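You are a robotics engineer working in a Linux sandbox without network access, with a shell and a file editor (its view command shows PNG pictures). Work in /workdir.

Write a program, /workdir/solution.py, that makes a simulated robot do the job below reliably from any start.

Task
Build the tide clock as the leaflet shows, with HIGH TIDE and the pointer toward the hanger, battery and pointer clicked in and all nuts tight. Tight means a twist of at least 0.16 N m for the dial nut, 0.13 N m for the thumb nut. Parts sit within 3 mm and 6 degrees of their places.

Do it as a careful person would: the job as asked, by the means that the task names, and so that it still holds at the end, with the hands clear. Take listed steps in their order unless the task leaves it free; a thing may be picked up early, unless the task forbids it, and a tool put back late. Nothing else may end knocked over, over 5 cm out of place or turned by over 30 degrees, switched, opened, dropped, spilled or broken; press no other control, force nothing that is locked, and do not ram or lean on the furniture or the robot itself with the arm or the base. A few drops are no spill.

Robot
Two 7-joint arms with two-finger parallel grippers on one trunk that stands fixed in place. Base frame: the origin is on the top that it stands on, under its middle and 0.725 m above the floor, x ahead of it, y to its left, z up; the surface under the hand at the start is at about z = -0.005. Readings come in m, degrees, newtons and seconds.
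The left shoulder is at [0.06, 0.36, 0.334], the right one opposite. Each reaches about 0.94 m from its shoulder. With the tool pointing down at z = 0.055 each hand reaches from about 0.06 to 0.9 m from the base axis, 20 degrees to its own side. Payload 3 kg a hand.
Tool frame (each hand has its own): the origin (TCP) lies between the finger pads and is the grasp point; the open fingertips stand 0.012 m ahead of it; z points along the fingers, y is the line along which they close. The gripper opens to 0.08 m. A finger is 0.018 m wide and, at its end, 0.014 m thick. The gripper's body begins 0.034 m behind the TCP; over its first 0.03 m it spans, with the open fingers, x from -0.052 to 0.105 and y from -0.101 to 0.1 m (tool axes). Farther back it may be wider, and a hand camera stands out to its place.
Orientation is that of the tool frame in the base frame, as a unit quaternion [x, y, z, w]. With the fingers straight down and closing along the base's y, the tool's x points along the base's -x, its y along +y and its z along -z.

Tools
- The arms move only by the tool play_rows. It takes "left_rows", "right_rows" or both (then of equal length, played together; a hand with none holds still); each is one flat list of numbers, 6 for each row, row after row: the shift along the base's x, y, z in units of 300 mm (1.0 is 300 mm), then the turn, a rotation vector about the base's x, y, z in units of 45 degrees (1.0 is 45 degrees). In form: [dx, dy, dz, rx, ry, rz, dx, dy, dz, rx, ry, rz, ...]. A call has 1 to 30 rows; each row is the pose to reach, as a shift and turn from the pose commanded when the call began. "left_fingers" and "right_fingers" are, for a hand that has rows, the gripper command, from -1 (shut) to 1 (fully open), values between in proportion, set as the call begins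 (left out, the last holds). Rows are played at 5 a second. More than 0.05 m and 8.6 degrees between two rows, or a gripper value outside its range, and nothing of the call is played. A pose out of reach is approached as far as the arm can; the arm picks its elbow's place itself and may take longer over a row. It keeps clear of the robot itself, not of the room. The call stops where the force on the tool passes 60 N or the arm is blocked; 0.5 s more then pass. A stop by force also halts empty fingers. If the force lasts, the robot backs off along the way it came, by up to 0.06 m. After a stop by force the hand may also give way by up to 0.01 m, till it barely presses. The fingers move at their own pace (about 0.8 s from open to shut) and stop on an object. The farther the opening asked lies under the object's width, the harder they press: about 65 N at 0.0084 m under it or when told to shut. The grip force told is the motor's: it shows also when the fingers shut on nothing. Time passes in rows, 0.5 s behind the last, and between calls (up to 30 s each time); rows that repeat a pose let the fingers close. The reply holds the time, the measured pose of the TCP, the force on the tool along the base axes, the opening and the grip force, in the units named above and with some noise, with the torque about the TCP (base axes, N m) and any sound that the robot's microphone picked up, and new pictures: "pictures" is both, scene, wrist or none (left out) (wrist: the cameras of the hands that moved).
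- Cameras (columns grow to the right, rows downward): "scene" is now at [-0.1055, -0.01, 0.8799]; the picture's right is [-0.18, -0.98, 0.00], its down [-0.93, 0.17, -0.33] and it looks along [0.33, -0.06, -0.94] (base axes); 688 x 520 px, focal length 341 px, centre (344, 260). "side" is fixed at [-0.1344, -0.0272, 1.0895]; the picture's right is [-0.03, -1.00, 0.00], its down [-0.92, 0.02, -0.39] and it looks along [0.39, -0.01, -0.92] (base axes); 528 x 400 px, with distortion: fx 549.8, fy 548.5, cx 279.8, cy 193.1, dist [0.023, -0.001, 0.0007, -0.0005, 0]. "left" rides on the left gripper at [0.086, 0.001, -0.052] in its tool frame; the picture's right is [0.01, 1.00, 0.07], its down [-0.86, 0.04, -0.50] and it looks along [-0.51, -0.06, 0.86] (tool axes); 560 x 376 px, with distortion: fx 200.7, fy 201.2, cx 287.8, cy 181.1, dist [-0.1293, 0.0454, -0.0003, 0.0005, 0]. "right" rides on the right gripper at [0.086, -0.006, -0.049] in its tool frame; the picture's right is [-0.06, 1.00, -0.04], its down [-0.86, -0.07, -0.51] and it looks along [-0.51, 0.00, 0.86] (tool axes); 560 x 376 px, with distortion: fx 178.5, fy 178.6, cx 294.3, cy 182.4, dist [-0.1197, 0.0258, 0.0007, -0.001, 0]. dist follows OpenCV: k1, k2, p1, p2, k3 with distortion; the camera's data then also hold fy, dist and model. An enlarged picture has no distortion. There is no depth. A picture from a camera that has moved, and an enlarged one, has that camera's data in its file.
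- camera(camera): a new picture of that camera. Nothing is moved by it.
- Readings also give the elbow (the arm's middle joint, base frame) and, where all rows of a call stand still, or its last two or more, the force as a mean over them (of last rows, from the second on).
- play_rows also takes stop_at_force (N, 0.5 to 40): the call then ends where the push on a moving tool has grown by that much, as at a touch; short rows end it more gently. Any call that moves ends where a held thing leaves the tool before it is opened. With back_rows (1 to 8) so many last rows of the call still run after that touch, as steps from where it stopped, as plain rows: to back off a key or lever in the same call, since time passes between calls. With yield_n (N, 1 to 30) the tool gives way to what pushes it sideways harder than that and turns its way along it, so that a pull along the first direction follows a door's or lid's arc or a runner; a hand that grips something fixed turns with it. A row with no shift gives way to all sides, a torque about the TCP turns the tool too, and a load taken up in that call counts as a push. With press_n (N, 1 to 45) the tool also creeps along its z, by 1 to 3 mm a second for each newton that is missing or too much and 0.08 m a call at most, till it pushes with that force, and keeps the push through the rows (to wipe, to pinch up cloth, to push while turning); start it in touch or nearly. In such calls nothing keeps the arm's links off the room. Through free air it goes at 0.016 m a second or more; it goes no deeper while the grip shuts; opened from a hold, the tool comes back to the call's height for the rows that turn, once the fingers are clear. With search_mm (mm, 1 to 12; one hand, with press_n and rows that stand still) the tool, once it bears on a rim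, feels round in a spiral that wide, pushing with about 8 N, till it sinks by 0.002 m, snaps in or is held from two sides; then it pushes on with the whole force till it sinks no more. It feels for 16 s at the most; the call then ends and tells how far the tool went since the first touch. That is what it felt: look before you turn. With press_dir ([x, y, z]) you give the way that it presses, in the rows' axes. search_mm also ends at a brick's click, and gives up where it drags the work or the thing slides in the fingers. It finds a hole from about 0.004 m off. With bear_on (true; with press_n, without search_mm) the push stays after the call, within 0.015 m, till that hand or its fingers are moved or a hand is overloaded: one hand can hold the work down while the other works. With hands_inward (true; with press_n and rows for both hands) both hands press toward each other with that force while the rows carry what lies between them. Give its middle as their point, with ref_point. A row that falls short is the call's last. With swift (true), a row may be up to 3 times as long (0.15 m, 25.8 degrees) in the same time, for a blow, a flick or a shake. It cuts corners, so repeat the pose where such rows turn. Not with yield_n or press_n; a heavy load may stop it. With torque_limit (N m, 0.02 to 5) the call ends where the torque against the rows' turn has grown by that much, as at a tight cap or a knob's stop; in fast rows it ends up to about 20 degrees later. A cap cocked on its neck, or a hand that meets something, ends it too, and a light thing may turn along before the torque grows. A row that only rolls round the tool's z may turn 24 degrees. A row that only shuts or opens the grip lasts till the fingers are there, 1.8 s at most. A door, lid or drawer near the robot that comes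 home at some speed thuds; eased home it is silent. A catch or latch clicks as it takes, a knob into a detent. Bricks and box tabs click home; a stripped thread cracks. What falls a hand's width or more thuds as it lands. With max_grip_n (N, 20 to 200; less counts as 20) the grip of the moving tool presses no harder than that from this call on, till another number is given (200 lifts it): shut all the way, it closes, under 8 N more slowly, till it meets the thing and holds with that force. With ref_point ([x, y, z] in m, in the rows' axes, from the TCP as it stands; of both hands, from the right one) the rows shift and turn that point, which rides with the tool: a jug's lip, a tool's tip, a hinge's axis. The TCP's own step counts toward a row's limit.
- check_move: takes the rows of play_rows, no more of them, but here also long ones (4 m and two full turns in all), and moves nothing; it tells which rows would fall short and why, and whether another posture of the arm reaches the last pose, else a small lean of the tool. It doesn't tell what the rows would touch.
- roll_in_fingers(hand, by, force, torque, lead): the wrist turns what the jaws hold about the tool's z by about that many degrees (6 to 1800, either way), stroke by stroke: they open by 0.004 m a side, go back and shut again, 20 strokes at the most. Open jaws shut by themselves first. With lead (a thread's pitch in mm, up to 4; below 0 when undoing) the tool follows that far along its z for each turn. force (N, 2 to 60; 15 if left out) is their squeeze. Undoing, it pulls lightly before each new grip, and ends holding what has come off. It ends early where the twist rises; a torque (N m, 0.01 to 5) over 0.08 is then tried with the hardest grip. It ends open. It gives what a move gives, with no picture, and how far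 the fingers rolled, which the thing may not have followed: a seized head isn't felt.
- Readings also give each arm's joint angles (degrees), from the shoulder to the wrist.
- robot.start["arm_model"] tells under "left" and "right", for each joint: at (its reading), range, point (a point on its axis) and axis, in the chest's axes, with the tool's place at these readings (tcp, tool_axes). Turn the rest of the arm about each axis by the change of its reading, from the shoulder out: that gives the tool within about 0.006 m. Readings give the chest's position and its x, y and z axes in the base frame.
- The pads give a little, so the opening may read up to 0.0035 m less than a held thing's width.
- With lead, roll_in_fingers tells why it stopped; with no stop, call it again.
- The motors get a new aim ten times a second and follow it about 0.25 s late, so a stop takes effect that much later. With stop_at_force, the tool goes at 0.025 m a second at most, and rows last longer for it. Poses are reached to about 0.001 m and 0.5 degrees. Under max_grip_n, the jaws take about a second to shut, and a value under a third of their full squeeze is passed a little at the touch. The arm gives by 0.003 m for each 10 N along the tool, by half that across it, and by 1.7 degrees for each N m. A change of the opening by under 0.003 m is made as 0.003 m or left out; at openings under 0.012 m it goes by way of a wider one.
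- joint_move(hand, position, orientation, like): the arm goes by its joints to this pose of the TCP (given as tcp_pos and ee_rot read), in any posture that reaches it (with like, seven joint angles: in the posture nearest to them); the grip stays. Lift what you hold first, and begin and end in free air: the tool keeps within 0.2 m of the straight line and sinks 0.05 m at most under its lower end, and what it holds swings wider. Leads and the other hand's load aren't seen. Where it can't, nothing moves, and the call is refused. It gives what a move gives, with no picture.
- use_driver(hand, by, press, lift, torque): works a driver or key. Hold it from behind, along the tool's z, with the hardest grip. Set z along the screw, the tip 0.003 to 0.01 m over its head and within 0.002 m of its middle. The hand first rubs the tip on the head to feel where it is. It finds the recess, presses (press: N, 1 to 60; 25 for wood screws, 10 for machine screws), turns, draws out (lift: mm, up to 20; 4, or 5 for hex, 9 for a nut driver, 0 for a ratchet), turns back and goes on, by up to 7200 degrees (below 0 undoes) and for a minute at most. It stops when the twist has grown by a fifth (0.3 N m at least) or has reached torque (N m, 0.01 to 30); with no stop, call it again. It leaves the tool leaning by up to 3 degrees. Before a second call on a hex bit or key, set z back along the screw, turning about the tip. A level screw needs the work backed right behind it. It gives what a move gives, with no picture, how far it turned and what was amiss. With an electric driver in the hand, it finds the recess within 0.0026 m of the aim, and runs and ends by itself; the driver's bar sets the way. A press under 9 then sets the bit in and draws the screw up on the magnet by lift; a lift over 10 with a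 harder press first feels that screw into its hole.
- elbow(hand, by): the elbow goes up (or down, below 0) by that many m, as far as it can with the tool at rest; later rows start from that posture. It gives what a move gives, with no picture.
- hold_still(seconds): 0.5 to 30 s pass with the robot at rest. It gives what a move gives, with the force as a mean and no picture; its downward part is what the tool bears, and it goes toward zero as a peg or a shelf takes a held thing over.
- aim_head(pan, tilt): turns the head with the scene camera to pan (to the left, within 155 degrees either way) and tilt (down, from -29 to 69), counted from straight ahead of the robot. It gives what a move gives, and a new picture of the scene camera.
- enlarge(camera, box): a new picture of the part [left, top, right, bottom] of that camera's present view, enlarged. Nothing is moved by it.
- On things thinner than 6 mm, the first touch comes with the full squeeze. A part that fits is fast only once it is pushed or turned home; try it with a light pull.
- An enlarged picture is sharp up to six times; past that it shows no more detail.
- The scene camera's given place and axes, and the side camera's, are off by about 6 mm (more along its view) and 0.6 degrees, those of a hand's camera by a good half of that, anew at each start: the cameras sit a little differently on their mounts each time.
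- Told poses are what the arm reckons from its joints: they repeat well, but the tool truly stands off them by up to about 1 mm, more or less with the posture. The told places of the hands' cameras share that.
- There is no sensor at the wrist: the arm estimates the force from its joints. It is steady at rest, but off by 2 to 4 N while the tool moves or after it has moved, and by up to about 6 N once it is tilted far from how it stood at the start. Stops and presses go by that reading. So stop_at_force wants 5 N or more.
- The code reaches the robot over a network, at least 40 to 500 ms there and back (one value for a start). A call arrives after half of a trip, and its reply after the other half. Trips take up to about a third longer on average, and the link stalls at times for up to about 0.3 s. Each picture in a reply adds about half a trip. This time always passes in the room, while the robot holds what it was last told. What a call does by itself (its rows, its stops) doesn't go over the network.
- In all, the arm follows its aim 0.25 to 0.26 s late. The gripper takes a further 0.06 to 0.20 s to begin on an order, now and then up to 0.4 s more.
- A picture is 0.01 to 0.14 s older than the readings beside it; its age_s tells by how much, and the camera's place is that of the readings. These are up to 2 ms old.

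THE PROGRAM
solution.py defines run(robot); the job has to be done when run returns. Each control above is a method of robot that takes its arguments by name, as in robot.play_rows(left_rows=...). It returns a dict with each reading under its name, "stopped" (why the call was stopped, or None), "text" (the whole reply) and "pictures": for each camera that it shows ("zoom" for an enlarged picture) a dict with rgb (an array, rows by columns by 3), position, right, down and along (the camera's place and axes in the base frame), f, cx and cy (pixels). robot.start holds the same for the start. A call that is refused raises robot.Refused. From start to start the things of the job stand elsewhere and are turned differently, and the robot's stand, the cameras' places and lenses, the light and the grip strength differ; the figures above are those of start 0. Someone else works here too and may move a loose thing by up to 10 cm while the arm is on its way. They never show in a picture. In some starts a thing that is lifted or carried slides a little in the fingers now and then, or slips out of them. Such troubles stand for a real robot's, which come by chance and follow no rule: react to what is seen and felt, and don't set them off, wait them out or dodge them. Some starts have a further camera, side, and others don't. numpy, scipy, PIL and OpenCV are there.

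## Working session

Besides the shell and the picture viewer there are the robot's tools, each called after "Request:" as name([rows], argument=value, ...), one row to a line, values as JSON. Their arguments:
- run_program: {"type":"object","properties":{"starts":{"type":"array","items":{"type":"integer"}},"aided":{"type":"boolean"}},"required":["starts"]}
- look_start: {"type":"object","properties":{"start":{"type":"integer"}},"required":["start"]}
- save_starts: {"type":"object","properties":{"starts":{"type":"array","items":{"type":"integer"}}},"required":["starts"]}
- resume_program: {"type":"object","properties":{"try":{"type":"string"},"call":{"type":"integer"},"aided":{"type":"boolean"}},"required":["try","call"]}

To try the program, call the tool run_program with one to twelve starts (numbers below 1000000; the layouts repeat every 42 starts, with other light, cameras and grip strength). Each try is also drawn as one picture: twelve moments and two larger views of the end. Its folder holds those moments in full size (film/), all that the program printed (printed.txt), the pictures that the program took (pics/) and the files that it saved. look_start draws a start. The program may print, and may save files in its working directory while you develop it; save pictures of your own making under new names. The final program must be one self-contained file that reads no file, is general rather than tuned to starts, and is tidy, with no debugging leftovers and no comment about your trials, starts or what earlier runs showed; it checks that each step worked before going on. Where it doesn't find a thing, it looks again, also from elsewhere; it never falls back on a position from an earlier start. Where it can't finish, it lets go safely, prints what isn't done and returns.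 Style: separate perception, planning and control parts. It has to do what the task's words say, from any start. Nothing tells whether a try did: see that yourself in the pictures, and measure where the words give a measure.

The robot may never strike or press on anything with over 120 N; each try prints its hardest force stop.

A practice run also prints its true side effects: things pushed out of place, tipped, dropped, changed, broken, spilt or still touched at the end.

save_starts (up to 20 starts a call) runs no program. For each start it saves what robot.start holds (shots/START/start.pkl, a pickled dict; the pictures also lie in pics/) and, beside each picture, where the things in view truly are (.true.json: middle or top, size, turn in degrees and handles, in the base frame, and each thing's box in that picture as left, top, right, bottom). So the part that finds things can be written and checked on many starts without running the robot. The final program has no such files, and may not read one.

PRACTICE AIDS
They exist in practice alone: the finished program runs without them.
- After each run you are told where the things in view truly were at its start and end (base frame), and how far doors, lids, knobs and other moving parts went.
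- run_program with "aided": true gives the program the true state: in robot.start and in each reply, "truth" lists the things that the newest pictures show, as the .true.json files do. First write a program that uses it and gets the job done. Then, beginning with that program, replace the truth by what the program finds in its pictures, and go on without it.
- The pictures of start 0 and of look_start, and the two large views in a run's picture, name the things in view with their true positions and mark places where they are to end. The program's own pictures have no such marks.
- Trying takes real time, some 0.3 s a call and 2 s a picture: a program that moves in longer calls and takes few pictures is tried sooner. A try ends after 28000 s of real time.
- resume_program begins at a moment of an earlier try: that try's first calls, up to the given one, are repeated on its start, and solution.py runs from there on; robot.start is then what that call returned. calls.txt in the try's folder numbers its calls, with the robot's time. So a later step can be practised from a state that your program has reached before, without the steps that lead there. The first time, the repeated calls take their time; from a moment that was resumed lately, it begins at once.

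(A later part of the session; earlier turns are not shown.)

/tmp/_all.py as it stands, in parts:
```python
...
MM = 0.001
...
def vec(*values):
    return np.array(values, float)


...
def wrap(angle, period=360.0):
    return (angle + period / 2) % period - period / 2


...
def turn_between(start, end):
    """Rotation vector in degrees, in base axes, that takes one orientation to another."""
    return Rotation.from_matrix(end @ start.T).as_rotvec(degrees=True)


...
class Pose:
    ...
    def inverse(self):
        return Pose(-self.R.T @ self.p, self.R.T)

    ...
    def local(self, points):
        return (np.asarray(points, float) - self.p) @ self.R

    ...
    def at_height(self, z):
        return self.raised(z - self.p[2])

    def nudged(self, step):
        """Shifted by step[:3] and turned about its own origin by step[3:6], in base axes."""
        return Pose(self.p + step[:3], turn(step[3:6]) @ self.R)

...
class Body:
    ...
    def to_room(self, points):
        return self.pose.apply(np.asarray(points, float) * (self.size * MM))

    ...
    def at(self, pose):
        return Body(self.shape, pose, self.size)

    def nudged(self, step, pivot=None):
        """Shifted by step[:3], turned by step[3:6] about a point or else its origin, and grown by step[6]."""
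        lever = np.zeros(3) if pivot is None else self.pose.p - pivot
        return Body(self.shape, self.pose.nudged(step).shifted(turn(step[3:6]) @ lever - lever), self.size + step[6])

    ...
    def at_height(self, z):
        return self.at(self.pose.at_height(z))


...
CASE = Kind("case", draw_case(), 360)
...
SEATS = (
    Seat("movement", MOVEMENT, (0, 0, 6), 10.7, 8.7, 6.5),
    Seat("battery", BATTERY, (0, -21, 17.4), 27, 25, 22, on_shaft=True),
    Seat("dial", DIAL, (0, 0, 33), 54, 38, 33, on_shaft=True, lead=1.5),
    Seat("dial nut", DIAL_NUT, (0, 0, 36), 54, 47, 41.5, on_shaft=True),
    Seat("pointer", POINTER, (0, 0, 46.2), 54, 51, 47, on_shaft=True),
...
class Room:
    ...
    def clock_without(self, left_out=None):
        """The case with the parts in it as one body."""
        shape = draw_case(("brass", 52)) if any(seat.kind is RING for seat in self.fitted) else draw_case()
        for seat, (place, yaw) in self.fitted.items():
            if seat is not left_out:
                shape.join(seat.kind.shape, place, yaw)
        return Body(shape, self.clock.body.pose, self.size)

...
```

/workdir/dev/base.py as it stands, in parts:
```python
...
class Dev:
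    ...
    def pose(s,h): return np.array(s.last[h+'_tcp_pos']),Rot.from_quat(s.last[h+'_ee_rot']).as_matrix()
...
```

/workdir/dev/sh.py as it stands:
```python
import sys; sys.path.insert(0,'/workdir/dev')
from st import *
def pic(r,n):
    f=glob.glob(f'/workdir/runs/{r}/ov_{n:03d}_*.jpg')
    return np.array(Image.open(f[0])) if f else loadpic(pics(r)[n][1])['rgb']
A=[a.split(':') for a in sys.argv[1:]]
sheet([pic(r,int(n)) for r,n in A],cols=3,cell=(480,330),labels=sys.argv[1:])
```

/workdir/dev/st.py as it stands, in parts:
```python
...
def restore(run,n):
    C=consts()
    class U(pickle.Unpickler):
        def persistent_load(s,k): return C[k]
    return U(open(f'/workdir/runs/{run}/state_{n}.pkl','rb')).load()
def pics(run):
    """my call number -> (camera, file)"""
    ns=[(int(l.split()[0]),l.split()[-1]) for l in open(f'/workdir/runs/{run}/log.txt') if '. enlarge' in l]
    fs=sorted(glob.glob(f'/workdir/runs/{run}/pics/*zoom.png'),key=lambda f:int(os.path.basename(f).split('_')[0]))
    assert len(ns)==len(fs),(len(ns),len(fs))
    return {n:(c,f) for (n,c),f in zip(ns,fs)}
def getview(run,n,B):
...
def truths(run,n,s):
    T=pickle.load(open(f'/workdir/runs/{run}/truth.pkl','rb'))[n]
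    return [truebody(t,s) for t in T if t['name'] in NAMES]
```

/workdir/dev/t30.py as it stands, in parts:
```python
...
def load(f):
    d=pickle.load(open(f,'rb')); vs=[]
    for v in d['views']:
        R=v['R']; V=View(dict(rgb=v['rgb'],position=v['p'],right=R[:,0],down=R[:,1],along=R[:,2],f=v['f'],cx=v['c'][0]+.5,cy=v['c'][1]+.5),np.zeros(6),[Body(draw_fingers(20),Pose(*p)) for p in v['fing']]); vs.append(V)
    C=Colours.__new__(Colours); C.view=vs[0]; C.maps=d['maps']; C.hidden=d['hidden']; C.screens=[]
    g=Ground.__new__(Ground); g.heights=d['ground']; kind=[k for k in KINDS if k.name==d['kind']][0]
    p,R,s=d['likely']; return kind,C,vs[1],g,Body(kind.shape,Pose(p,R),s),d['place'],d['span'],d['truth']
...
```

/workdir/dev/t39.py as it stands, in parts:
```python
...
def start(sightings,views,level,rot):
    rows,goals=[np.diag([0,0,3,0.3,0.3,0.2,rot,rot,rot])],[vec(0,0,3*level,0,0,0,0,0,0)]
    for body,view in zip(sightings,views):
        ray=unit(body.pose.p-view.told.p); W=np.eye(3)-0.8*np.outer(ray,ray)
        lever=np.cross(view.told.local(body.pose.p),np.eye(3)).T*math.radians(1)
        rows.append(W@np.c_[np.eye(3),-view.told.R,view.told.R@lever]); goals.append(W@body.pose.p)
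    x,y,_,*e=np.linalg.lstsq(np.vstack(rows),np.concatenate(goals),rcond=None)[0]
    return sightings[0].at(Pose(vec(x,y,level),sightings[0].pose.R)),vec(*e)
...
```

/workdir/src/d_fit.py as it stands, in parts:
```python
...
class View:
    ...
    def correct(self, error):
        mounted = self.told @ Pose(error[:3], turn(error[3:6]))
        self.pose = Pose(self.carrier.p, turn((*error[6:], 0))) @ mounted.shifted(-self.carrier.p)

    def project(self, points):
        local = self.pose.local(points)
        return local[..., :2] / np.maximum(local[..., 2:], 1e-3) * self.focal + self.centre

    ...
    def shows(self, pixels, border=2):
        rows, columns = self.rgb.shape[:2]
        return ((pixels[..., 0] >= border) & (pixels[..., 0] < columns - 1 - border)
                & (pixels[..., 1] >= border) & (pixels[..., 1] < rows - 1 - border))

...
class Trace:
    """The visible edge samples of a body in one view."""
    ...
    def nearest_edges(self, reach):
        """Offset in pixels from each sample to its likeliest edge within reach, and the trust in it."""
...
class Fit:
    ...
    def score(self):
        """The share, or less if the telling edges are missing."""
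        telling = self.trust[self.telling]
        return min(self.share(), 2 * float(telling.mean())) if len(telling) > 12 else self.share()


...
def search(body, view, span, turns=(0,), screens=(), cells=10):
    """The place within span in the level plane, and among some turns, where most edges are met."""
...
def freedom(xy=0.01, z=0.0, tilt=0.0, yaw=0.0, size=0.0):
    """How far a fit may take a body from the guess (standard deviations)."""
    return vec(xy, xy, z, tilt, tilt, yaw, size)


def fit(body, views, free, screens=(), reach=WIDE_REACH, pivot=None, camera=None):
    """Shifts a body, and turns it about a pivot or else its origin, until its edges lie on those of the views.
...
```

```bash
cd /workdir && ./lg 053_start113 236 425 | cut -c1-170 | grep -v "seen \|>> study" | head -90
```

```text
238  305   triangulate dial nut [113.7 -117.6 -6.4] yaw0.0 d [0.0 0.0 -0.7] sc0.56 n180 ERR[0.7 1.4 -0.4]
238  305   triangulate dial nut [113.7 -117.1 -6.6] yaw0.0 d [-0.1 0.5 -0.2] sc0.80 n90 ERR[0.7 1.9 -0.6]
242  311 >> bring_over  dial nut  real440
245  313   track_clock case [158.4 96.8 -5.0] yaw-10.5 d [0.1 -0.3 0.7] sc0.56 n330 ERR[-0.1 -0.4 1.0] y-0.5
245  313   track_clock case [158.1 96.8 -5.4] yaw-10.6 d [0.1 0.1 0.3] sc0.46 n127 ERR[-0.4 -0.4 0.6] y-0.6
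246  313   line_up dial nut [158.1 99.5 74.9] yaw19.4 tilt0.6 d [-0.5 1.1 -0.2] sc0.72 n62 ERR[0.1 0.5 1.9]
246  313   line_up movement [158.1 97.2 0.0] yaw-10.5 d [-0.2 0.7 -0.0] sc0.83 n43 ERR[-0.6 0.5 0.0] y-0.5
246  313 >> lower_into  dial nut  real446
248  316   line_up dial nut [157.7 97.9 50.4] yaw19.2 tilt0.8 d [-0.1 -0.1 -0.1] sc0.75 n62 ERR[-0.3 -1.1 2.4]
248  316   line_up movement [158.5 96.1 0.0] yaw-10.5 d [0.4 -1.1 -0.0] sc0.63 n40 ERR[-0.2 -0.7 0.0] y-0.5
251  322   landed at 43.85 off [0.2 0.2 7.5]
251  322 >> run dial nut real458
251  322 >> run_down dial nut real458
255  326   gauge_nut case [158.4 96.4 -5.7] yaw-10.6 d [0.1 0.1 0.0] sc0.12 n42 ERR[-0.1 -0.8 0.3] y-0.6
255  326   gauge_nut dial nut [158.6 96.3 33.3] yaw-10.6 d [0.0 0.0 0.3] sc0.20 n56 ERR[0.6 -1.7 -0.7]
255  326   = gauge_nut 4.56
258  330   watch_turning case [158.2 97.4 -4.0] yaw-11.1 d [-0.1 1.1 1.7] sc0.54 n305 ERR[0.0 -0.9 2.0] y-0.1
258  330   watch_turning case [158.1 95.9 -6.4] yaw-10.2 d [-0.2 -0.3 -0.7] sc0.36 n303 ERR[-0.1 -2.3 -0.4] y0.8
258  330   = watch_turning 0.49
260  334   watch_turning case [159.5 96.3 -4.5] yaw-8.4 d [2.2 -0.1 1.2] sc0.36 n255 ERR[0.6 -0.1 1.5] y3.6
260  334   watch_turning case [158.0 97.0 -5.3] yaw-8.8 d [0.8 0.7 0.4] sc0.26 n252 ERR[-0.8 0.7 0.7] y3.2
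260  334   watch_turning case [158.7 96.8 -4.9] yaw-14.3 d [1.5 0.5 0.8] sc0.32 n250 ERR[-0.1 0.5 1.1] y-2.3
260  334   watch_turning case [157.9 97.1 -5.3] yaw-14.7 d [0.7 0.7 0.4] sc0.26 n249 ERR[-0.9 0.7 0.7] y-2.7
260  334   = watch_turning -2.67
264  340   gauge_nut case [160.0 97.3 -5.7] yaw-8.4 d [1.0 0.1 0.0] sc0.38 n41 ERR[1.2 0.9 0.3] y3.6
264  340   gauge_nut dial nut [160.3 97.1 33.9] yaw-8.4 d [0.0 0.0 -0.0] sc0.18 n59 ERR[2.3 0.1 0.9]
264  340   = gauge_nut 5.12
267  344   watch_turning case [158.0 96.6 -5.5] yaw-9.0 d [-1.1 -0.6 0.2] sc0.28 n311 ERR[-0.9 0.3 0.5] y3.0
267  344   watch_turning case [158.9 96.8 -4.9] yaw-8.4 d [-0.1 -0.4 0.8] sc0.14 n306 ERR[0.1 0.5 1.1] y3.6
267  344   watch_turning case [158.6 96.4 -4.3] yaw-12.5 d [-0.4 -0.8 1.4] sc0.56 n319 ERR[-0.2 0.1 1.7] y-0.5
267  344   watch_turning case [158.7 96.7 -4.9] yaw-12.4 d [-0.4 -0.5 0.9] sc0.49 n315 ERR[-0.1 0.3 1.1] y-0.4
267  344   = watch_turning 4.11
269  347   watch_turning case [158.6 96.0 -5.8] yaw-12.6 d [0.7 0.5 -0.0] sc0.24 n259 ERR[-0.2 -0.3 0.2] y-0.6
269  347   watch_turning case [158.6 96.0 -5.7] yaw-12.6 d [0.7 0.5 -0.0] sc0.24 n259 ERR[-0.2 -0.3 0.3] y-0.6
269  347   watch_turning case [158.4 96.2 -5.9] yaw-20.5 d [0.5 0.7 -0.2] sc0.31 n248 ERR[-0.4 -0.2 0.1] y-8.5
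269  347   watch_turning case [158.4 96.2 -5.9] yaw-20.5 d [0.5 0.7 -0.2] sc0.31 n248 ERR[-0.4 -0.2 0.1] y-8.5
269  347   = watch_turning 7.99
269  347   = run_stroke True gap 3.77
269  347 >> tighten dial nut real521
275  355   watch_turning case [158.9 94.9 -4.7] yaw-21.0 d [0.4 -1.1 1.0] sc0.31 n242 ERR[0.1 -1.5 1.3] y-9.0
275  355   watch_turning case [158.8 95.9 -5.5] yaw-19.3 d [0.3 -0.1 0.2] sc0.24 n248 ERR[-0.0 -0.4 0.5] y-7.3
275  355   watch_turning case [158.2 95.3 -4.6] yaw-19.2 d [-0.3 -0.7 1.1] sc0.27 n247 ERR[-0.6 -1.0 1.4] y-7.2
275  355   watch_turning case [158.7 95.8 -5.4] yaw-19.2 d [0.2 -0.2 0.3] sc0.24 n248 ERR[-0.2 -0.5 0.6] y-7.2
275  355   = watch_turning 0.55
277  356   watch_turning case [159.4 94.0 -5.1] yaw-21.6 d [-0.4 -1.0 0.7] sc0.25 n275 ERR[0.5 -2.4 0.9] y-9.6
277  356   watch_turning case [159.4 94.0 -5.0] yaw-21.5 d [-0.4 -0.9 0.7] sc0.25 n277 ERR[0.6 -2.3 1.0] y-9.5
277  356   watch_turning case [159.5 94.0 -5.2] yaw-33.5 d [-0.3 -1.0 0.5] sc0.23 n242 ERR[0.6 -2.4 0.8] y-21.5
277  356   watch_turning case [159.4 94.1 -5.1] yaw-34.5 d [-0.4 -0.9 0.6] sc0.30 n242 ERR[0.6 -2.3 0.9] y-22.5
277  356   = watch_turning 13.42
279  358   watch_turning case [159.1 94.2 -5.1] yaw-34.3 d [-0.8 0.1 0.6] sc0.12 n259 ERR[0.3 -2.2 0.9] y-22.3
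279  358   watch_turning case [159.1 94.1 -5.2] yaw-34.5 d [-0.8 0.0 0.5] sc0.12 n260 ERR[0.3 -2.3 0.8] y-22.5
279  358   watch_turning case [159.2 94.2 -5.2] yaw-45.5 d [-0.8 0.1 0.5] sc0.38 n239 ERR[0.4 -2.1 0.8] y-33.5
279  358   watch_turning case [159.2 94.1 -5.3] yaw-45.7 d [-0.7 0.1 0.4] sc0.38 n240 ERR[0.4 -2.2 0.7] y-33.7
279  358   = watch_turning 11.06
284  362   watch_turning case [159.2 94.4 -5.3] yaw-44.5 d [-0.4 0.2 0.4] sc0.11 n261 ERR[0.4 -2.0 0.7] y-32.5
284  362   watch_turning case [159.2 94.2 -5.4] yaw-44.9 d [-0.4 0.1 0.3] sc0.13 n256 ERR[0.4 -2.2 0.6] y-32.9
284  362   watch_turning case [159.2 94.4 -5.3] yaw-54.9 d [-0.4 0.3 0.4] sc0.36 n240 ERR[0.4 -2.0 0.7] y-42.9
284  362   watch_turning case [159.2 94.3 -5.4] yaw-55.1 d [-0.4 0.2 0.3] sc0.36 n240 ERR[0.4 -2.0 0.6] y-43.1
284  362   = watch_turning 9.54
284  362   = tighten True
291  369   find_again True case [158.7 96.5 -5.7] yaw-12.8 sc0.73 ERR[-0.2 0.2 0.3] y-0.8
292  369   track_clock case [158.7 96.5 -4.8] yaw-13.0 d [0.0 -0.0 0.9] sc0.68 n505 ERR[-0.2 0.1 1.2] y-1.0
292  369   track_clock case [159.1 96.8 -5.0] yaw-12.7 d [0.5 0.3 0.7] sc0.67 n185 ERR[0.3 0.4 1.0] y-0.7
293  369   inspect dial nut [159.1 96.1 29.2] yaw-12.7 d [-0.2 -0.0 0.5] sc0.66 n93 ERR[0.1 0.1 -2.8]
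293  369 >> fit_part pointer  real566
293  369 >> choose pointer pointer  real566
301  381   find_again False pointer [173.9 -274.2 -5.7] yaw-40.1 sc0.83 ERR[-48.7 -52.7 0.3] y-0.1
302  381   find_again True pointer [224.7 -219.6 -5.7] yaw-39.8 sc0.77 ERR[2.1 1.9 0.3] y0.2
305  384   find_again True pointer [225.8 -218.9 -5.7] yaw-40.3 sc0.82 ERR[3.2 2.6 0.3] y-0.3
312  384   move left clock [0 0 4] 90 pitch 0.0 cost2.56
312  384 >> take  pointer   real588
316  391   triangulate pointer [224.7 -219.4 -7.8] yaw-40.2 d [-1.1 -0.5 -2.1] sc0.56 n244 ERR[2.2 2.1 -1.8] y-0.2
316  391   triangulate pointer [224.6 -219.4 -7.8] yaw-40.2 d [-0.1 0.0 0.0] sc0.58 n119 ERR[2.0 2.1 -1.8] y-0.2
320  397 >> bring_over  pointer  real600
322  397 PRINT Setback: row 8 steps farther than a row can; nothing moved
322  397 >> free_hands  real601
322  397 >> set_down   real601
331  412 >> survey  real623
344  418 >> fit_part pointer  real646
344  418 >> choose pointer pointer  real646
350  433   find_again True pointer [388.8 66.1 -5.7] yaw47.2 sc0.86 ERR[-0.0 0.2 0.3] y0.2
354  439   tell_lie pointer [389.0 66.0 -5.4] yaw47.2 d [0.2 -0.1 0.3] sc0.84 n261 ERR[0.1 0.1 0.6] y0.2
356  439   move right clock [0 0 4] 270 pitch 0.0 cost0.09
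356  439 >> take  pointer   real666
360  445   triangulate pointer [388.9 66.2 -5.8] yaw47.2 d [-0.1 0.2 -0.1] sc0.77 n265 ERR[0.0 0.3 0.2] y0.2
360  445   triangulate pointer [389.0 66.3 -5.8] yaw47.2 d [0.1 0.1 0.0] sc0.86 n121 ERR[0.1 0.4 0.2] y0.2
364  451 >> bring_over  pointer  real678
367  454   track_clock case [158.6 96.5 -6.2] yaw-12.9 d [-0.6 -0.1 -0.5] sc0.59 n381 ERR[-0.2 0.2 -0.2] y-0.9
367  454   track_clock case [159.1 96.5 -6.3] yaw-12.5 d [0.5 0.2 -0.5] sc0.84 n118 ERR[0.2 0.2 -0.3] y-0.5
368  454   line_up pointer [159.1 96.4 75.5] yaw-11.6 tilt0.2 d [0.7 -0.2 -0.1] sc0.73 n96 ERR[0.2 0.4 -0.5] y-0.6
```

```bash
cd /workdir && ./lg 053_start115 0 900 | grep -n "find_again.*case\|seen case\|fit_part\|watch_turning case" | awk '{print $2,$3,$4,$5,$6,$7,$8,$9,$10,$11}' | awk '/fit_part/{print last; print; next}{last=$0}END{print last}'
```

```text
18 13 seen case [382.5 -87.4 -5.0] yaw98.0 sc0.66 ERR[1.0
18 13 >> fit_part movement real54    
176 find_again True case [382.1 -80.8 -7.6] yaw97.2 sc0.87 ERR[0.7
176 >> fit_part battery real265     
238 find_again True case [382.0 -80.7 -7.6] yaw97.3 sc0.86 ERR[0.6
238 >> fit_part dial real350     
293 find_again True case [382.0 -80.9 -7.6] yaw97.2 sc0.76 ERR[0.6
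293 >> fit_part dial nut real425    
322 seen case [382.2 -80.7 -7.6] yaw97.8 sc0.77 ERR[0.8 -0.3
322 >> fit_part dial nut real472    
656 find_again True case [386.9 -74.4 -8.4] yaw62.6 sc0.77 ERR[-0.1
656 >> fit_part pointer real1085     
700 find_again True case [387.5 -74.3 -8.4] yaw62.8 sc0.78 ERR[0.5
700 >> fit_part ring real1148     
810 seen case [375.6 54.6 -8.4] yaw169.5 sc0.77 ERR[-1.5 -0.5
810 >> fit_part ring real1294     
872 find_again True case [377.8 54.6 -8.4] yaw168.3 sc0.75 ERR[0.7
872 >> fit_part first thumb nut real1367   
1092 find_again True case [360.6 16.4 -8.4] yaw137.3 sc0.73 ERR[0.2
1092 >> fit_part second thumb nut real1891   
1329 find_again True case [405.7 31.4 -8.4] yaw95.9 sc0.76 ERR[0.3
```

```bash
cd /workdir && Q=1 W=150 ./lf 053_start113 245 286 | grep " Tz "; ./lg 053_start113 200 240 | grep calib; cd dev; python sh.py 053_start113:245 053_start113:255 053_start113:258 053_start113:260 053_start113:269 053_start113:279
```

```text
247  316   . l 1 [158.5 97.0 64.8] F [-1.0 -1.1 0.7] Tz -0.03 w15.1 q [-9, -30, 102, 168, 81, 29, -144] 
249  317   . l 1 [159.1 95.7 63.0] F [-0.7 -0.6 0.8] Tz -0.05 w15.1 q [-10, -30, 104, 167, 81, 29, -145] 
250  321   . l 24 [159.4 95.6 50.8] F [-0.7 -0.3 1.2] Tz -0.09 w15.1 q [-16, -32, 110, 166, 86, 29, -148] stopped in row 15 (left hand): FORCE
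251  322   . l 1 [159.5 95.5 50.6] F [-1.5 0.6 8.2] Tz -0.09 w15.1 q [-16, -32, 110, 166, 86, 29, -149] 
252  322   . l 1 [159.5 95.9 50.7] F [-0.7 -2.5 0.6] Tz -0.11 w15.1 q [-16, -32, 110, 166, 86, 29, -149] 
253  326   . l 11 [159.4 96.6 48.0] F [1.1 1.8 -1.5] Tz -0.07 w26.0 q [-14, -36, 109, 166, 89, 34, 30] 
254  326   . l 1 [159.6 96.4 48.1] F [1.2 0.9 -0.9] Tz -0.1 w15.4 q [-14, -36, 109, 166, 89, 34, 30] 
256  328   . l 2 [159.7 96.2 47.9] F [-0.1 1.5 6.7] Tz -0.09 w15.4 q [-14, -36, 109, 166, 89, 34, 30] 
257  330   . l 7 [158.9 95.6 47.8] F [-4.3 -3.5 6.3] Tz -0.24 w15.4 q [-14, -36, 110, 166, 89, 33, -120] 
259  334   . l 6 [159.7 96.3 48.0] F [0.1 0.7 -0.3] Tz -0.16 w15.1 q [-80, -8, 163, 171, 45, 3, -208] left hand out of reach, : row 6 (row 6: joint 3,
261  335   . l 1 [159.7 96.2 48.0] F [-0.1 0.6 -0.8] Tz -0.16 w15.1 q [-80, -8, 163, 171, 45, 3, -208] 
262  339   . l 15 [159.5 96.1 48.1] F [0.4 0.1 1.6] Tz -0.15 w26.3 q [-23, -25, 115, 166, 85, 22, 36] 
263  340   . l 1 [159.5 96.1 48.1] F [0.6 0.0 1.8] Tz -0.14 w15.1 q [-23, -25, 115, 166, 84, 22, 36] 
265  341   . l 1 [159.7 96.1 47.9] F [0.1 0.1 6.2] Tz -0.16 w15.1 q [-23, -25, 115, 166, 84, 23, 36] 
266  344   . l 7 [159.5 95.6 47.4] F [0.0 -3.5 2.2] Tz -0.05 w15.1 q [-34, -18, 124, 166, 79, 16, -112] 
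268  347   . l 6 [159.3 95.5 49.1] F [1.4 -0.7 -1.1] Tz -0.11 w15.1 q [-81, -7, 162, 172, 36, 2, -208] left hand out of reach, : row 6 (row 6: joint 3
270  348   . l 1 [159.2 95.6 49.2] F [1.3 -0.9 -1.0] Tz -0.1 w15.1 q [-81, -7, 162, 172, 36, 2, -208] 
271  352   . l 15 [159.6 95.4 47.1] F [0.5 -0.3 1.1] Tz -0.07 w26.3 q [-25, -24, 118, 166, 85, 20, 28] 
272  353   . l 1 [159.5 95.4 47.1] F [0.4 -0.2 1.1] Tz -0.06 w15.1 q [-25, -24, 118, 166, 85, 20, 28] 
273  354   . l 1 [159.6 95.3 46.9] F [-0.4 0.2 10.0] Tz -0.07 w15.1 q [-25, -24, 118, 166, 85, 20, 28] 
274  355   . l 1 [159.8 95.3 47.0] F [-0.6 2.1 7.3] Tz -0.02 w15.1 q [-25, -24, 118, 166, 85, 20, 18] 
276  356   . l 1 [159.3 95.2 46.8] F [-2.2 1.6 13.5] Tz -0.07 w15.1 q [-25, -24, 118, 166, 85, 20, 8] 
278  358   . l 1 [159.5 95.1 46.9] F [1.0 -1.6 6.1] Tz -0.12 w15.1 q [-26, -23, 119, 166, 85, 20, -3] 
280  359   . l 3 [159.8 95.0 46.3] F [-0.9 0.6 33.1] Tz -0.09 w15.1 q [-27, -23, 119, 166, 85, 20, -3] 
281  360   . l 2 [159.8 95.1 46.5] F [3.0 -3.7 19.4] Tz -0.29 w15.1 q [-27, -23, 119, 166, 85, 19, -3] 
282  361   . l 1 [159.9 95.0 46.5] F [0.2 -1.3 15.2] Tz -0.27 w15.1 q [-27, -23, 119, 166, 85, 20, -3] 
283  362   . l 1 [159.9 94.9 46.5] F [0.1 -1.0 13.8] Tz -0.14 w15.1 q [-27, -23, 119, 166, 85, 20, -13] 
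285  363   . l 1 [160.1 94.9 46.7] F [-0.2 -1.2 1.9] Tz -0.17 w15.1 q [-27, -23, 119, 166, 85, 20, -13] 
286  364   . l 1 [160.1 94.9 46.7] F [0.0 -1.3 0.4] Tz -0.17 w23.2 q [-27, -23, 119, 166, 85, 20, -13] 
220  287   calib left [-0.1 4.9 -0.5] [-0.25  0.26  0.27  0.99 -0.41] size0.9568 level-5.7 ['0.80', '0.78', '0.67', '0.75', '0.70', '0.79', '0.78', '0.51'] ERR[-0.1 0.7 0
```

View /tmp/m1.png

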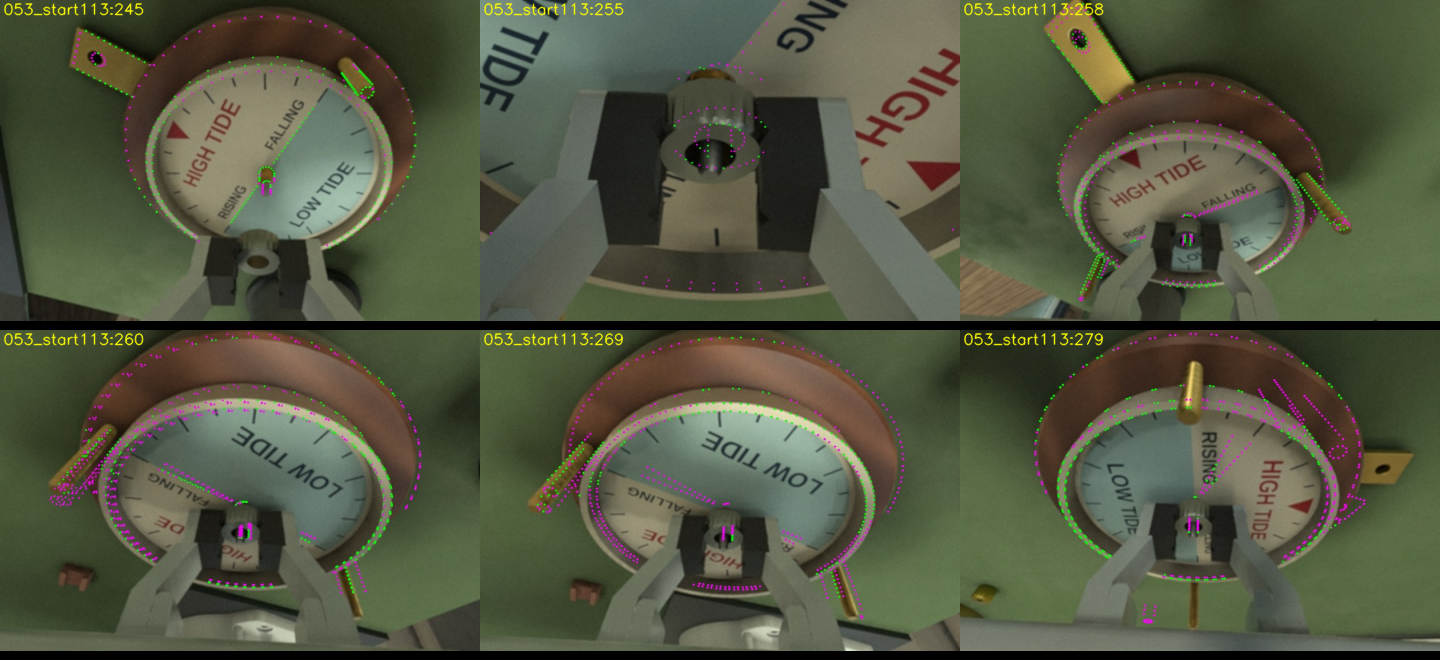

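```bash
cd /workdir/dev && cat > t47.py <<'E'
from st import *
import re
run='053_start113'
B=restore(run,293)[0]; room=B.room
P=pics(run)
L=[l for l in open(f'/workdir/runs/{run}/log.txt') if ' Tz ' in l and l.split()[4]=='l']
base=room.clock_without(SEATS[3]); e0=B.arms['left'].camera.error
for n in [n for n,(c,f) in P.items() if c=='left' and n<294]:
    v=getview(run,n,B)
    T=[t for t in truths(run,n,room.size) if t is not None]; T=[t[1] if isinstance(t,tuple) else t for t in T]
    T=[t for t in T if t.shape is CASE.shape]
    if not T: continue
    body=base.at(T[0].pose.at_height(room.level))
    if v.shows(v.project(body.edges)).mean()<0.5: continue
    best=max((fit(body,[v],freedom(xy=0.002,z=0.001,yaw=1),reach=(2,1.2,0.7,0.4),camera=(np.r_[e0[:6],l],vec(0,0,0,0,0,0,1,1))) for l in (e0[6:],(0,0),-e0[6:])),key=Fit.score)
    q=re.search(r'q (\[.*?\])',[l for l in L if int(l.split()[0])<n][-1])[1]
    print(n,'%.2f'%best.score(),'lean',np.round(best.camera_error[6:],2),'d',np.round((best.body.pose.p-body.pose.p)*1e3,1),'yaw %.1f'%wrap(best.body.pose.yaw-body.pose.yaw),q)
E
python t47.py; cd ..; Q=1 W=170 ./lf 053_start113 220 245 | grep " Tz \|move"
```

```text
196 0.81 lean [ 0.11 -0.51] d [ 0.2 -1.4  0.2] yaw -0.3 [22, -18, 30, 165, 31, 50, 22]
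199 0.82 lean [-0.15  0.16] d [-1.  -0.7  0.1] yaw -0.3 [27, 0, 40, 156, 1, 44, 2]
202 0.80 lean [ 0.86 -0.1 ] d [-1.7 -0.   0.4] yaw -0.6 [58, -55, 15, 167, 13, 68, -93]
208 0.79 lean [ 0.95 -0.64] d [ 0.6  0.3 -0.1] yaw 0.1 [78, -14, -11, 167, -2, 46, -175]
209 0.75 lean [ 0.8 -0.6] d [0.4 0.  0.2] yaw -0.0 [78, -14, -11, 167, -2, 46, -175]
212 0.76 lean [ 1.03 -0.32] d [-0.5  0.8 -0. ] yaw -0.4 [68, -33, -7, 162, -5, 51, -149]
220 0.64 lean [0.75 0.02] d [-0.4  0.3  1.2] yaw -0.3 [51, 1, 24, 167, -2, 12, -24]
245 0.64 lean [0.35 0.71] d [-0.8 -0.9  1.3] yaw -0.6 [13, -15, 74, 173, 52, 18, -125]
246 0.72 lean [1.47 0.03] d [-0.9  0.6  0.5] yaw 0.7 [13, -15, 74, 173, 52, 18, -125]
258 0.65 lean [0.29 0.84] d [-0.2 -1.2  2.3] yaw -0.2 [-14, -36, 110, 166, 89, 33, -120]
260 0.64 lean [ 0.57 -0.4 ] d [ 1.9 -0.5  2.7] yaw -0.2 [-80, -8, 163, 171, 45, 3, -208]
267 0.68 lean [0.28 0.78] d [-0.3  0.   1.5] yaw -0.4 [-34, -18, 124, 166, 79, 16, -112]
269 0.54 lean [ 0.3  -0.24] d [ 1.2 -1.1  2.5] yaw -1.8 [-81, -7, 162, 172, 36, 2, -208]
275 0.61 lean [-0.17 -0.14] d [ 0.6 -2.5  1.8] yaw -0.3 [-25, -24, 118, 166, 85, 20, 18]
277 0.39 lean [-0.02  1.13] d [ 1.1 -0.9 -0. ] yaw -0.8 [-25, -24, 118, 166, 85, 20, 8]
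279 0.47 lean [-0.4   0.72] d [ 1.1 -1.7  0.2] yaw -0.8 [-26, -23, 119, 166, 85, 20, -3]
284 0.52 lean [-0.47  0.56] d [ 0.4 -2.3  0.9] yaw -0.5 [-27, -23, 119, 166, 85, 20, -13]
291 0.78 lean [0.21 0.19] d [-1.7 -1.7  1.6] yaw -0.9 [2, -26, 50, 162, 43, 58, 23]
292 0.78 lean [0.33 0.49] d [-2.5 -1.4  2.2] yaw -0.9 [2, -26, 50, 162, 43, 58, 23]
293 0.75 lean [ 1.22 -0.91] d [0.4 0.7 0.9] yaw -0.5 [2, -26, 50, 162, 43, 58, 23]
224  293   . l 19 [257.5 -68.3 84.4] F [-1.5 -0.1 0.5] Tz -0.04 w26.0 q [55, 16, 9, 142, -7, 22, 40] 
225  294   . l 4 [193.7 -159.3 84.2] F [-0.4 -0.2 -0.4] Tz 0.04 w26.0 q [64, 23, 10, 130, -9, 28, 52] 
233  294   move left clock [0.  0.  2.5] 0 pitch 0.0 cost3.83
235  301   . l 23 [114.3 -116.4 82.7] F [-1.1 0.0 0.1] Tz -0.02 w26.0 q [40, 22, 40, 139, -34, 27, -72] 
236  302   . l 1 [113.9 -116.8 82.7] F [-1.6 0.5 0.0] Tz -0.04 w26.0 q [39, 23, 40, 139, -33, 27, -72] 
237  305   . l 3 [114.1 -117.4 24.3] F [1.0 0.0 0.3] Tz -0.13 w26.0 q [48, 32, 30, 136, -44, 22, -64] 
239  306   . l 1 [114.1 -117.2 24.4] F [1.1 0.1 0.5] Tz -0.12 w26.0 q [48, 32, 30, 136, -44, 22, -64] 
240  308   . l 7 [114.0 -117.0 7.4] F [-0.1 -0.9 1.2] Tz -0.03 w26.0 q [51, 34, 26, 135, -46, 20, -63] 
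241  309   . l 1 [114.0 -117.1 7.6] F [0.0 -0.9 1.0] Tz -0.04 w15.1 q [51, 34, 26, 135, -46, 20, -63] 
242  311   . l 4 [114.6 -116.9 84.3] F [0.9 1.2 1.1] Tz -0.1 w15.1 q [40, 22, 39, 139, -32, 27, -73] 
244  313   . l 7 [158.9 98.5 89.1] F [-0.1 -1.6 0.1] Tz -0.1 w15.1 q [13, -15, 74, 173, 52, 18, -125] 
```

```bash
cd /workdir/dev && cat > t48.py <<'E'
from st import *
import re
from scipy.optimize import least_squares
run='053_start113'
B=restore(run,293)[0]; room=B.room
P=pics(run)
base=room.clock_without(SEATS[3]); e0=B.arms['left'].camera.error
obs=[]
for n in (196,199,202,208,209,212,220,245,258,260,267,275,291):
    v=getview(run,n,B)
    T=[t for t in truths(run,n,room.size) if t is not None]; T=[t[1] if isinstance(t,tuple) else t for t in T]
    T=[t for t in T if t.shape is CASE.shape]
    body=base.at(T[0].pose.at_height(room.level))
    fs=[]
    for l in (e0[6:],(0,0),-e0[6:]):
        v.correct(np.r_[e0[:6],l]); f=fit(body,[v],freedom(z=0.01,yaw=2,tilt=2),reach=(2,1.2,0.7,0.4,0.4)); fs.append((f.score(),l,f))
    s,l,f=max(fs,key=lambda a:a[0]); v.correct(np.r_[e0[:6],l])
    t=Trace(f.body,v,()); o,w=t.nearest_edges(0.4*MM)
    cam=body.pose@f.body.pose.inverse()@v.pose
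    d=v.told.inverse()@cam
    print(n,'%.2f'%s,'cam err',np.round(d.p*1e3,1),np.round(turn_between(np.eye(3),d.R),2),'rms px %.2f'%np.sqrt((w*o*o).sum()/w.sum()),round(v.focal))
    obs.append((n,v,body,t,o,w))
def res(x,mode,show=False):
    out=[]
    for n,v,body,t,o,w in obs:
        g=0 if n<259 else 1
        b=body.nudged(np.r_[x[12+3*g]*MM,x[13+3*g]*MM,x[18]*MM,0,0,x[14+3*g],x[19]/100])
        v.correct(np.r_[x[:3]*MM,x[3:8]])
        l=v.pose.local(b.to_room(t.drawn)); u=l[:,:2]/l[:,2:]; r2=(u*u).sum(1,keepdims=True)
        u=u*(1+x[8:10]/100)*(1+x[10]/100*r2)+x[11]/100*np.c_[2*u[:,0]*u[:,1],r2[:,0]+2*u[:,1]**2]
        r=(((u*v.focal+v.centre-t.pixels)*t.across).sum(1)-o)*np.sqrt(w)
        out.append(r)
    if show: return [round(float(np.sqrt((r*r).mean())),2) for r in out]
    pri=np.r_[x[6:8]/mode[0],x[8:12]/mode[1],x[18]/0.3]
    return np.concatenate(out+[pri])
for mode in ((1e-4,1e-4),(1,1e-4),(1e-4,3),(1,3)):
    s=least_squares(res,np.r_[0,4,np.zeros(18)],args=(mode,),loss='soft_l1'); print(mode,np.round(s.x,2),res(s.x,mode,True))
E
python t48.py
```

```text
196 0.81 cam err [ 1.2  3.4 -0.1] [-0.83  0.45 -0.03] rms px 0.41 330
199 0.82 cam err [ 1.5  4.7 -0.5] [-0.29  0.03 -0.11] rms px 0.41 272
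202 0.80 cam err [ 1.5  2.9 -1.8] [-0.05 -0.22 -0.63] rms px 0.41 582
208 0.79 cam err [ 1.   4.  -0.1] [-0.84 -0.41 -0.46] rms px 0.44 275
209 0.75 cam err [0.6 4.2 0.1] [-0.69 -0.27 -0.45] rms px 0.50 169
212 0.76 cam err [ 0.   3.5 -0.7] [-0.62 -0.39 -0.63] rms px 0.44 633
220 0.64 cam err [0.5 6.  0. ] [ 0.59  0.28 -0.12] rms px 0.70 262
245 0.63 cam err [-0.9  2.2  0.6] [-0.9   0.05 -0.51] rms px 0.66 324
258 0.66 cam err [0.1 3.  0.8] [-0.14 -0.43 -0.31] rms px 0.58 218
260 0.65 cam err [1.9 3.8 2.8] [-0.75 -0.2  -0.2 ] rms px 0.57 276
267 0.68 cam err [0.3 3.8 0.8] [-0.37 -0.19 -0.52] rms px 0.51 213
275 0.67 cam err [2.  3.6 0.8] [-0.35  0.35 -0.36] rms px 0.60 263
291 0.78 cam err [0.7 9.2 2.1] [ 0.51  0.78 -0.53] rms px 0.43 351
(0.0001, 0.0001) [ 1.63  8.07 -1.39  0.12 -0.29  0.1   0.   -0.    0.   -0.    0.    0.   -0.17 -1.98 -0.44  0.61 -1.37 -0.59  5.24 -1.55] [1.03, 0.84, 2.67, 0.97, 0.65, 1.57, 0.95, 0.94, 1.18, 2.05, 0.97, 0.96, 1.47]
(1, 0.0001) [ 1.06  6.25 -0.46 -0.15 -0.04 -0.06  0.46 -0.43  0.   -0.   -0.    0.    0.4  -0.93 -0.21  0.81 -1.03 -0.41  3.3  -1.1 ] [0.87, 1.01, 1.32, 0.81, 0.58, 1.21, 0.66, 0.96, 1.79, 1.66, 1.12, 1.06, 0.59]
(0.0001, 3) [ 1.64  7.83 -1.1  -0.04 -0.3   0.12  0.   -0.   -0.77 -1.24  0.5   0.17 -0.23 -2.04 -0.5   0.59 -1.37 -0.63  5.24 -1.15] [1.11, 0.87, 1.99, 0.96, 0.63, 1.24, 1.28, 0.95, 1.07, 2.18, 0.9, 1.07, 1.66]
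(1, 3) [ 1.18  5.7  -0.33 -0.38 -0.07 -0.09  0.43 -0.48 -0.62 -0.76  0.78  0.38  0.46 -0.95 -0.23  0.79 -1.07 -0.4   2.77 -0.57] [0.75, 1.04, 1.05, 0.83, 0.59, 0.62, 0.87, 0.99, 1.82, 1.71, 1.07, 0.9, 0.73]
```

```bash
cd /workdir && cat src/g_room.py | sed -n 1,75p; grep -n "def routes" -B22 -A42 src/g_room.py | cut -d- -f2- ; grep -n "def stroke_range" -A16 src/h_plan.py; grep -n "def straight" -A8 src/*.py; python - <<'E'
import pickle,glob
s=pickle.load(open(glob.glob('/workdir/shots/*/start.pkl')[0],'rb'))
for h in('left','right'):
    m=s['arm_model'][h]; print(h,[j['range'] for j in (m['joints'] if 'joints' in m else m.values()) if isinstance(j,dict)])
E
```

```text
# ======================================================================================
# Planning: room to move
# ======================================================================================

UPPER_ARM, FOREARM, WRIST_OFFSET, HAND_LENGTH = 0.327, 0.393, 0.088, 0.207
MIDDLE_TWIST = {"left": 135.0, "right": 225.0}
TWIST_RANGE = 156.0
FINGERTIP = 0.012
ROW_SHIFT, ROW_TURN = 0.044, 7.5


def skin(shape, spacing):
    """Points in metres all over the boxes of a shape."""
    points = []
    for low, high in shape.boxes:
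        grid = lattice(*(np.linspace(a, b, math.ceil((b - a) / spacing) + 1) for a, b in zip(low, high)))
        points.append(grid[((grid == low) | (grid == high)).any(axis=1)])
    return np.vstack(points) * MM


PALM_SKIN = skin(PALM, 16)


@lru_cache(maxsize=None)
def finger_skin(opening):
    return skin(draw_fingers(opening), 7)


def lean_and_yaw(R):
    """Splits a tool orientation into its lean from straight down (a rotation vector) and its yaw."""
    lean = unit(np.cross(-UP, R[:, 2])) * math.degrees(math.acos(np.clip(-R[2, 2], -1, 1)))
    return lean, bearing(turn(-lean) @ R[:, 0])


class Posture:
    """Roughly how an arm stands, elbow up, with its tool at a pose."""

    def __init__(self, hand, pose):
        self.shoulder = SHOULDERS[hand]
        self.pose = pose
        flange = pose.apply((0, 0, -HAND_LENGTH))
        self.swing = bearing(flange - self.shoulder)
        self.lean, yaw = lean_and_yaw(pose.R)
        self.twist = wrap(yaw - self.swing - MIDDLE_TWIST[hand])
        self.yaw = self.swing + MIDDLE_TWIST[hand] + self.twist
        self.wrist = flange - WRIST_OFFSET * unit(np.cross(pose.R[:, 2], heading(self.swing + 90)))
        self.stretch = np.linalg.norm(self.wrist - self.shoulder)

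    @property
    def possible(self):
        return 0.176 < self.stretch < 0.716 and abs(self.twist) < TWIST_RANGE

    @property
    def strain(self):
        """0 for an easy posture, about 1 for each joint that nears its limit."""
        return (max(0.0, 0.25 - self.stretch) / 0.04 + max(0.0, self.stretch - 0.62) / 0.08
                + max(0.0, abs(self.twist) - 125) / 30)

    def links(self):
        """Centres and radii of balls that cover the arm behind the gripper."""
        way = unit(self.wrist - self.shoulder)
        along = np.clip((UPPER_ARM ** 2 - FOREARM ** 2 + self.stretch ** 2) / (2 * self.stretch), -UPPER_ARM, UPPER_ARM)
        elbow = (self.shoulder + way * along
                 + np.cross(way, heading(self.swing + 90)) * math.sqrt(UPPER_ARM ** 2 - along ** 2))
        centres = [*self.pose.apply(lattice(0, 0, (-0.13, -0.19, -0.25))), self.wrist, (self.wrist + elbow) / 2, elbow]
        return np.array(centres), vec(0.07, 0.055, 0.055, 0.1, 0.09, 0.1)

    def polar(self):
        offset = self.pose.p - self.shoulder
        return vec(math.hypot(*offset[:2]), bearing(offset), self.pose.p[2], self.yaw, *self.lean[:2])


def nearer_hand(place):
    return "left" if place[1] > 0.01 else "right"

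        if palm[:, 2].min() < self.level + 2.5 * MM:
            return 0.0
        gaps = [POST.distance(whole).min() / 2 + 0.0035, (POST.distance(centres, 0.15) - radii).min() / 2 + 0.015]
        for side, body in COLUMNS.items():
            gaps.append(body.distance(whole).min() / 2)
            if side != hand:
                gaps.append((body.distance(centres, 0.15) - radii).min() / 2 + 0.004)
        for body in filter(None, (self.walls, self.leaflet)):
            gaps += [body.distance(whole).min() - 0.014, (body.distance(centres, 0.15) - radii).min()]
        fingers = Body(draw_fingers(round(bulk.opening / MM)), min(poses, key=lambda pose: pose.p[2]))
        for thing in self.things:
            if thing is handled or handled and thing.cradles(handled):
                gaps.append(thing.body.distance(palm).min())
            else:
                gaps += [thing.body.distance(whole).min(), fingers.distance(thing.body.edges).min()]
        return min(gaps)

    def travel_height(self, pose, bulk):
        """The TCP height at which the hand and its load pass over everything that lies on the table."""
        hanging = pose.p[2] - pose.apply(np.vstack([bulk.points, PALM_SKIN]))[:, 2].min()
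        return self.height(CASE.shape.height) + 0.014 + hanging

237:    def routes(self, hand, start, end, bulk):
        """Ways from one pose to another that keep clear of the room, the shorter ones first."""
        a, b = Posture(hand, start).polar(), Posture(hand, end).polar()
        lowest = max(self.travel_height(start, bulk), self.travel_height(end, bulk))
        ends = [pose.at_height(max(pose.p[2], lowest)) for pose in (start, end)]
        needed = min(0.012, self.clearance(hand, ends, bulk)) - 0.002
        for extra in (0.0, 0.07, 0.15, 0.25):
            up, down = a.copy(), b.copy()
            up[2], down[2] = max(a[2], lowest + extra), max(b[2], lowest + extra)
            front = Posture(hand, Pose(vec(0.3, SHOULDERS[hand][1] / 6, 0), start.R)).polar()
            detours = [[], [np.r_[up[:2], down[2:]]], [np.r_[down[:2], up[2:]]],
                       [np.r_[down[0], up[1], down[2:]]], [np.r_[up[0], down[1], up[2:]]],
                       [np.r_[front[:2], up[2:]], np.r_[front[:2], down[2:]]]]
            for detour in detours:
                rows = sweep(hand, [a, up, *detour, down, b]) or [end]
                if self.clearance(hand, [*ends, *(row for row in rows if row.p[2] > lowest - 1e-5)], bulk) >= needed:
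                    yield rows

    def parking_places(self, hand):
        """Poses high over an arm's own side of the table, the ones furthest out of the way first."""
        inward = -np.sign(SHOULDERS[hand][1])
        places = [from_polar(hand, (radius, swing, 0.53, swing + 180, 0, 0))
                  for swing in inward * np.arange(0, 70, 10) for radius in (0.34, 0.40, 0.46)]
        return sorted(places, key=lambda place: -min(self.clearance(hand, [place], Bulk(0.08)), 0.02))


217:def stroke_range(room, hand, point, opening):
218-    """The widest run of tool yaws, as its lowest and highest, through which a hand can roll about a point."""
219-    middle = bearing(point - SHOULDERS[hand]) + MIDDLE_TWIST[hand]
220-    yaws = middle + np.arange(-150, 151, 7.5)
221-
222-    def clear(yaw):
223-        pose = Pose(point, pointing_down(yaw))
224-        return Posture(hand, pose).possible and room.clearance(hand, [pose], Bulk(opening), room.clock) > 0.002
225-
226-    runs = [list(run) for free, run in itertools.groupby(yaws, clear) if free]
227-    run = max(runs, key=len, default=[middle])
228-    return run[0], run[-1]
229-
230-
231-def fastening_effort(room, hand, seat):
232-    """How awkward it is for a hand to fasten a part: a folded arm feels forces badly, and a nut wants long strokes."""
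233-    grip = seat.kind.grips[0]
src/g_room.py:82:def straight(start, end, shift=ROW_SHIFT):
src/g_room.py-83-    """Rows from one pose to another in a straight line."""
src/g_room.py-84-    count = math.ceil(max(np.linalg.norm(end.p - start.p) / shift,
src/g_room.py-85-                          np.linalg.norm(turn_between(start.R, end.R)) / ROW_TURN, 0.5))
src/g_room.py-86-    return [start.toward(end, (k + 1) / count) for k in range(count)]
src/g_room.py-87-
src/g_room.py-88-
src/g_room.py-89-def sweep(hand, corners):
src/g_room.py-90-    """Rows along a line of polar coordinates about the arm's own foot, which keeps the wrist in its range."""
--
src/p_job.py:218:    def straighten(self, arm, seat):
src/p_job.py-219-        """Turns a part on the shaft until it points the right way."""
src/p_job.py-220-        part = Thing(seat.kind, self.room.seated(seat))
src/p_job.py-221-        self.hover(arm, part)
src/p_job.py-222-        self.grasp(arm, part)
src/p_job.py-223-        arm.go(tool_pose(part.body.swung(-self.room.skew(seat)), self.move.grip))
src/p_job.py-224-        self.let_go(arm)
src/p_job.py-225-
src/p_job.py-226-    def insert(self, seat):
left []
right []
```

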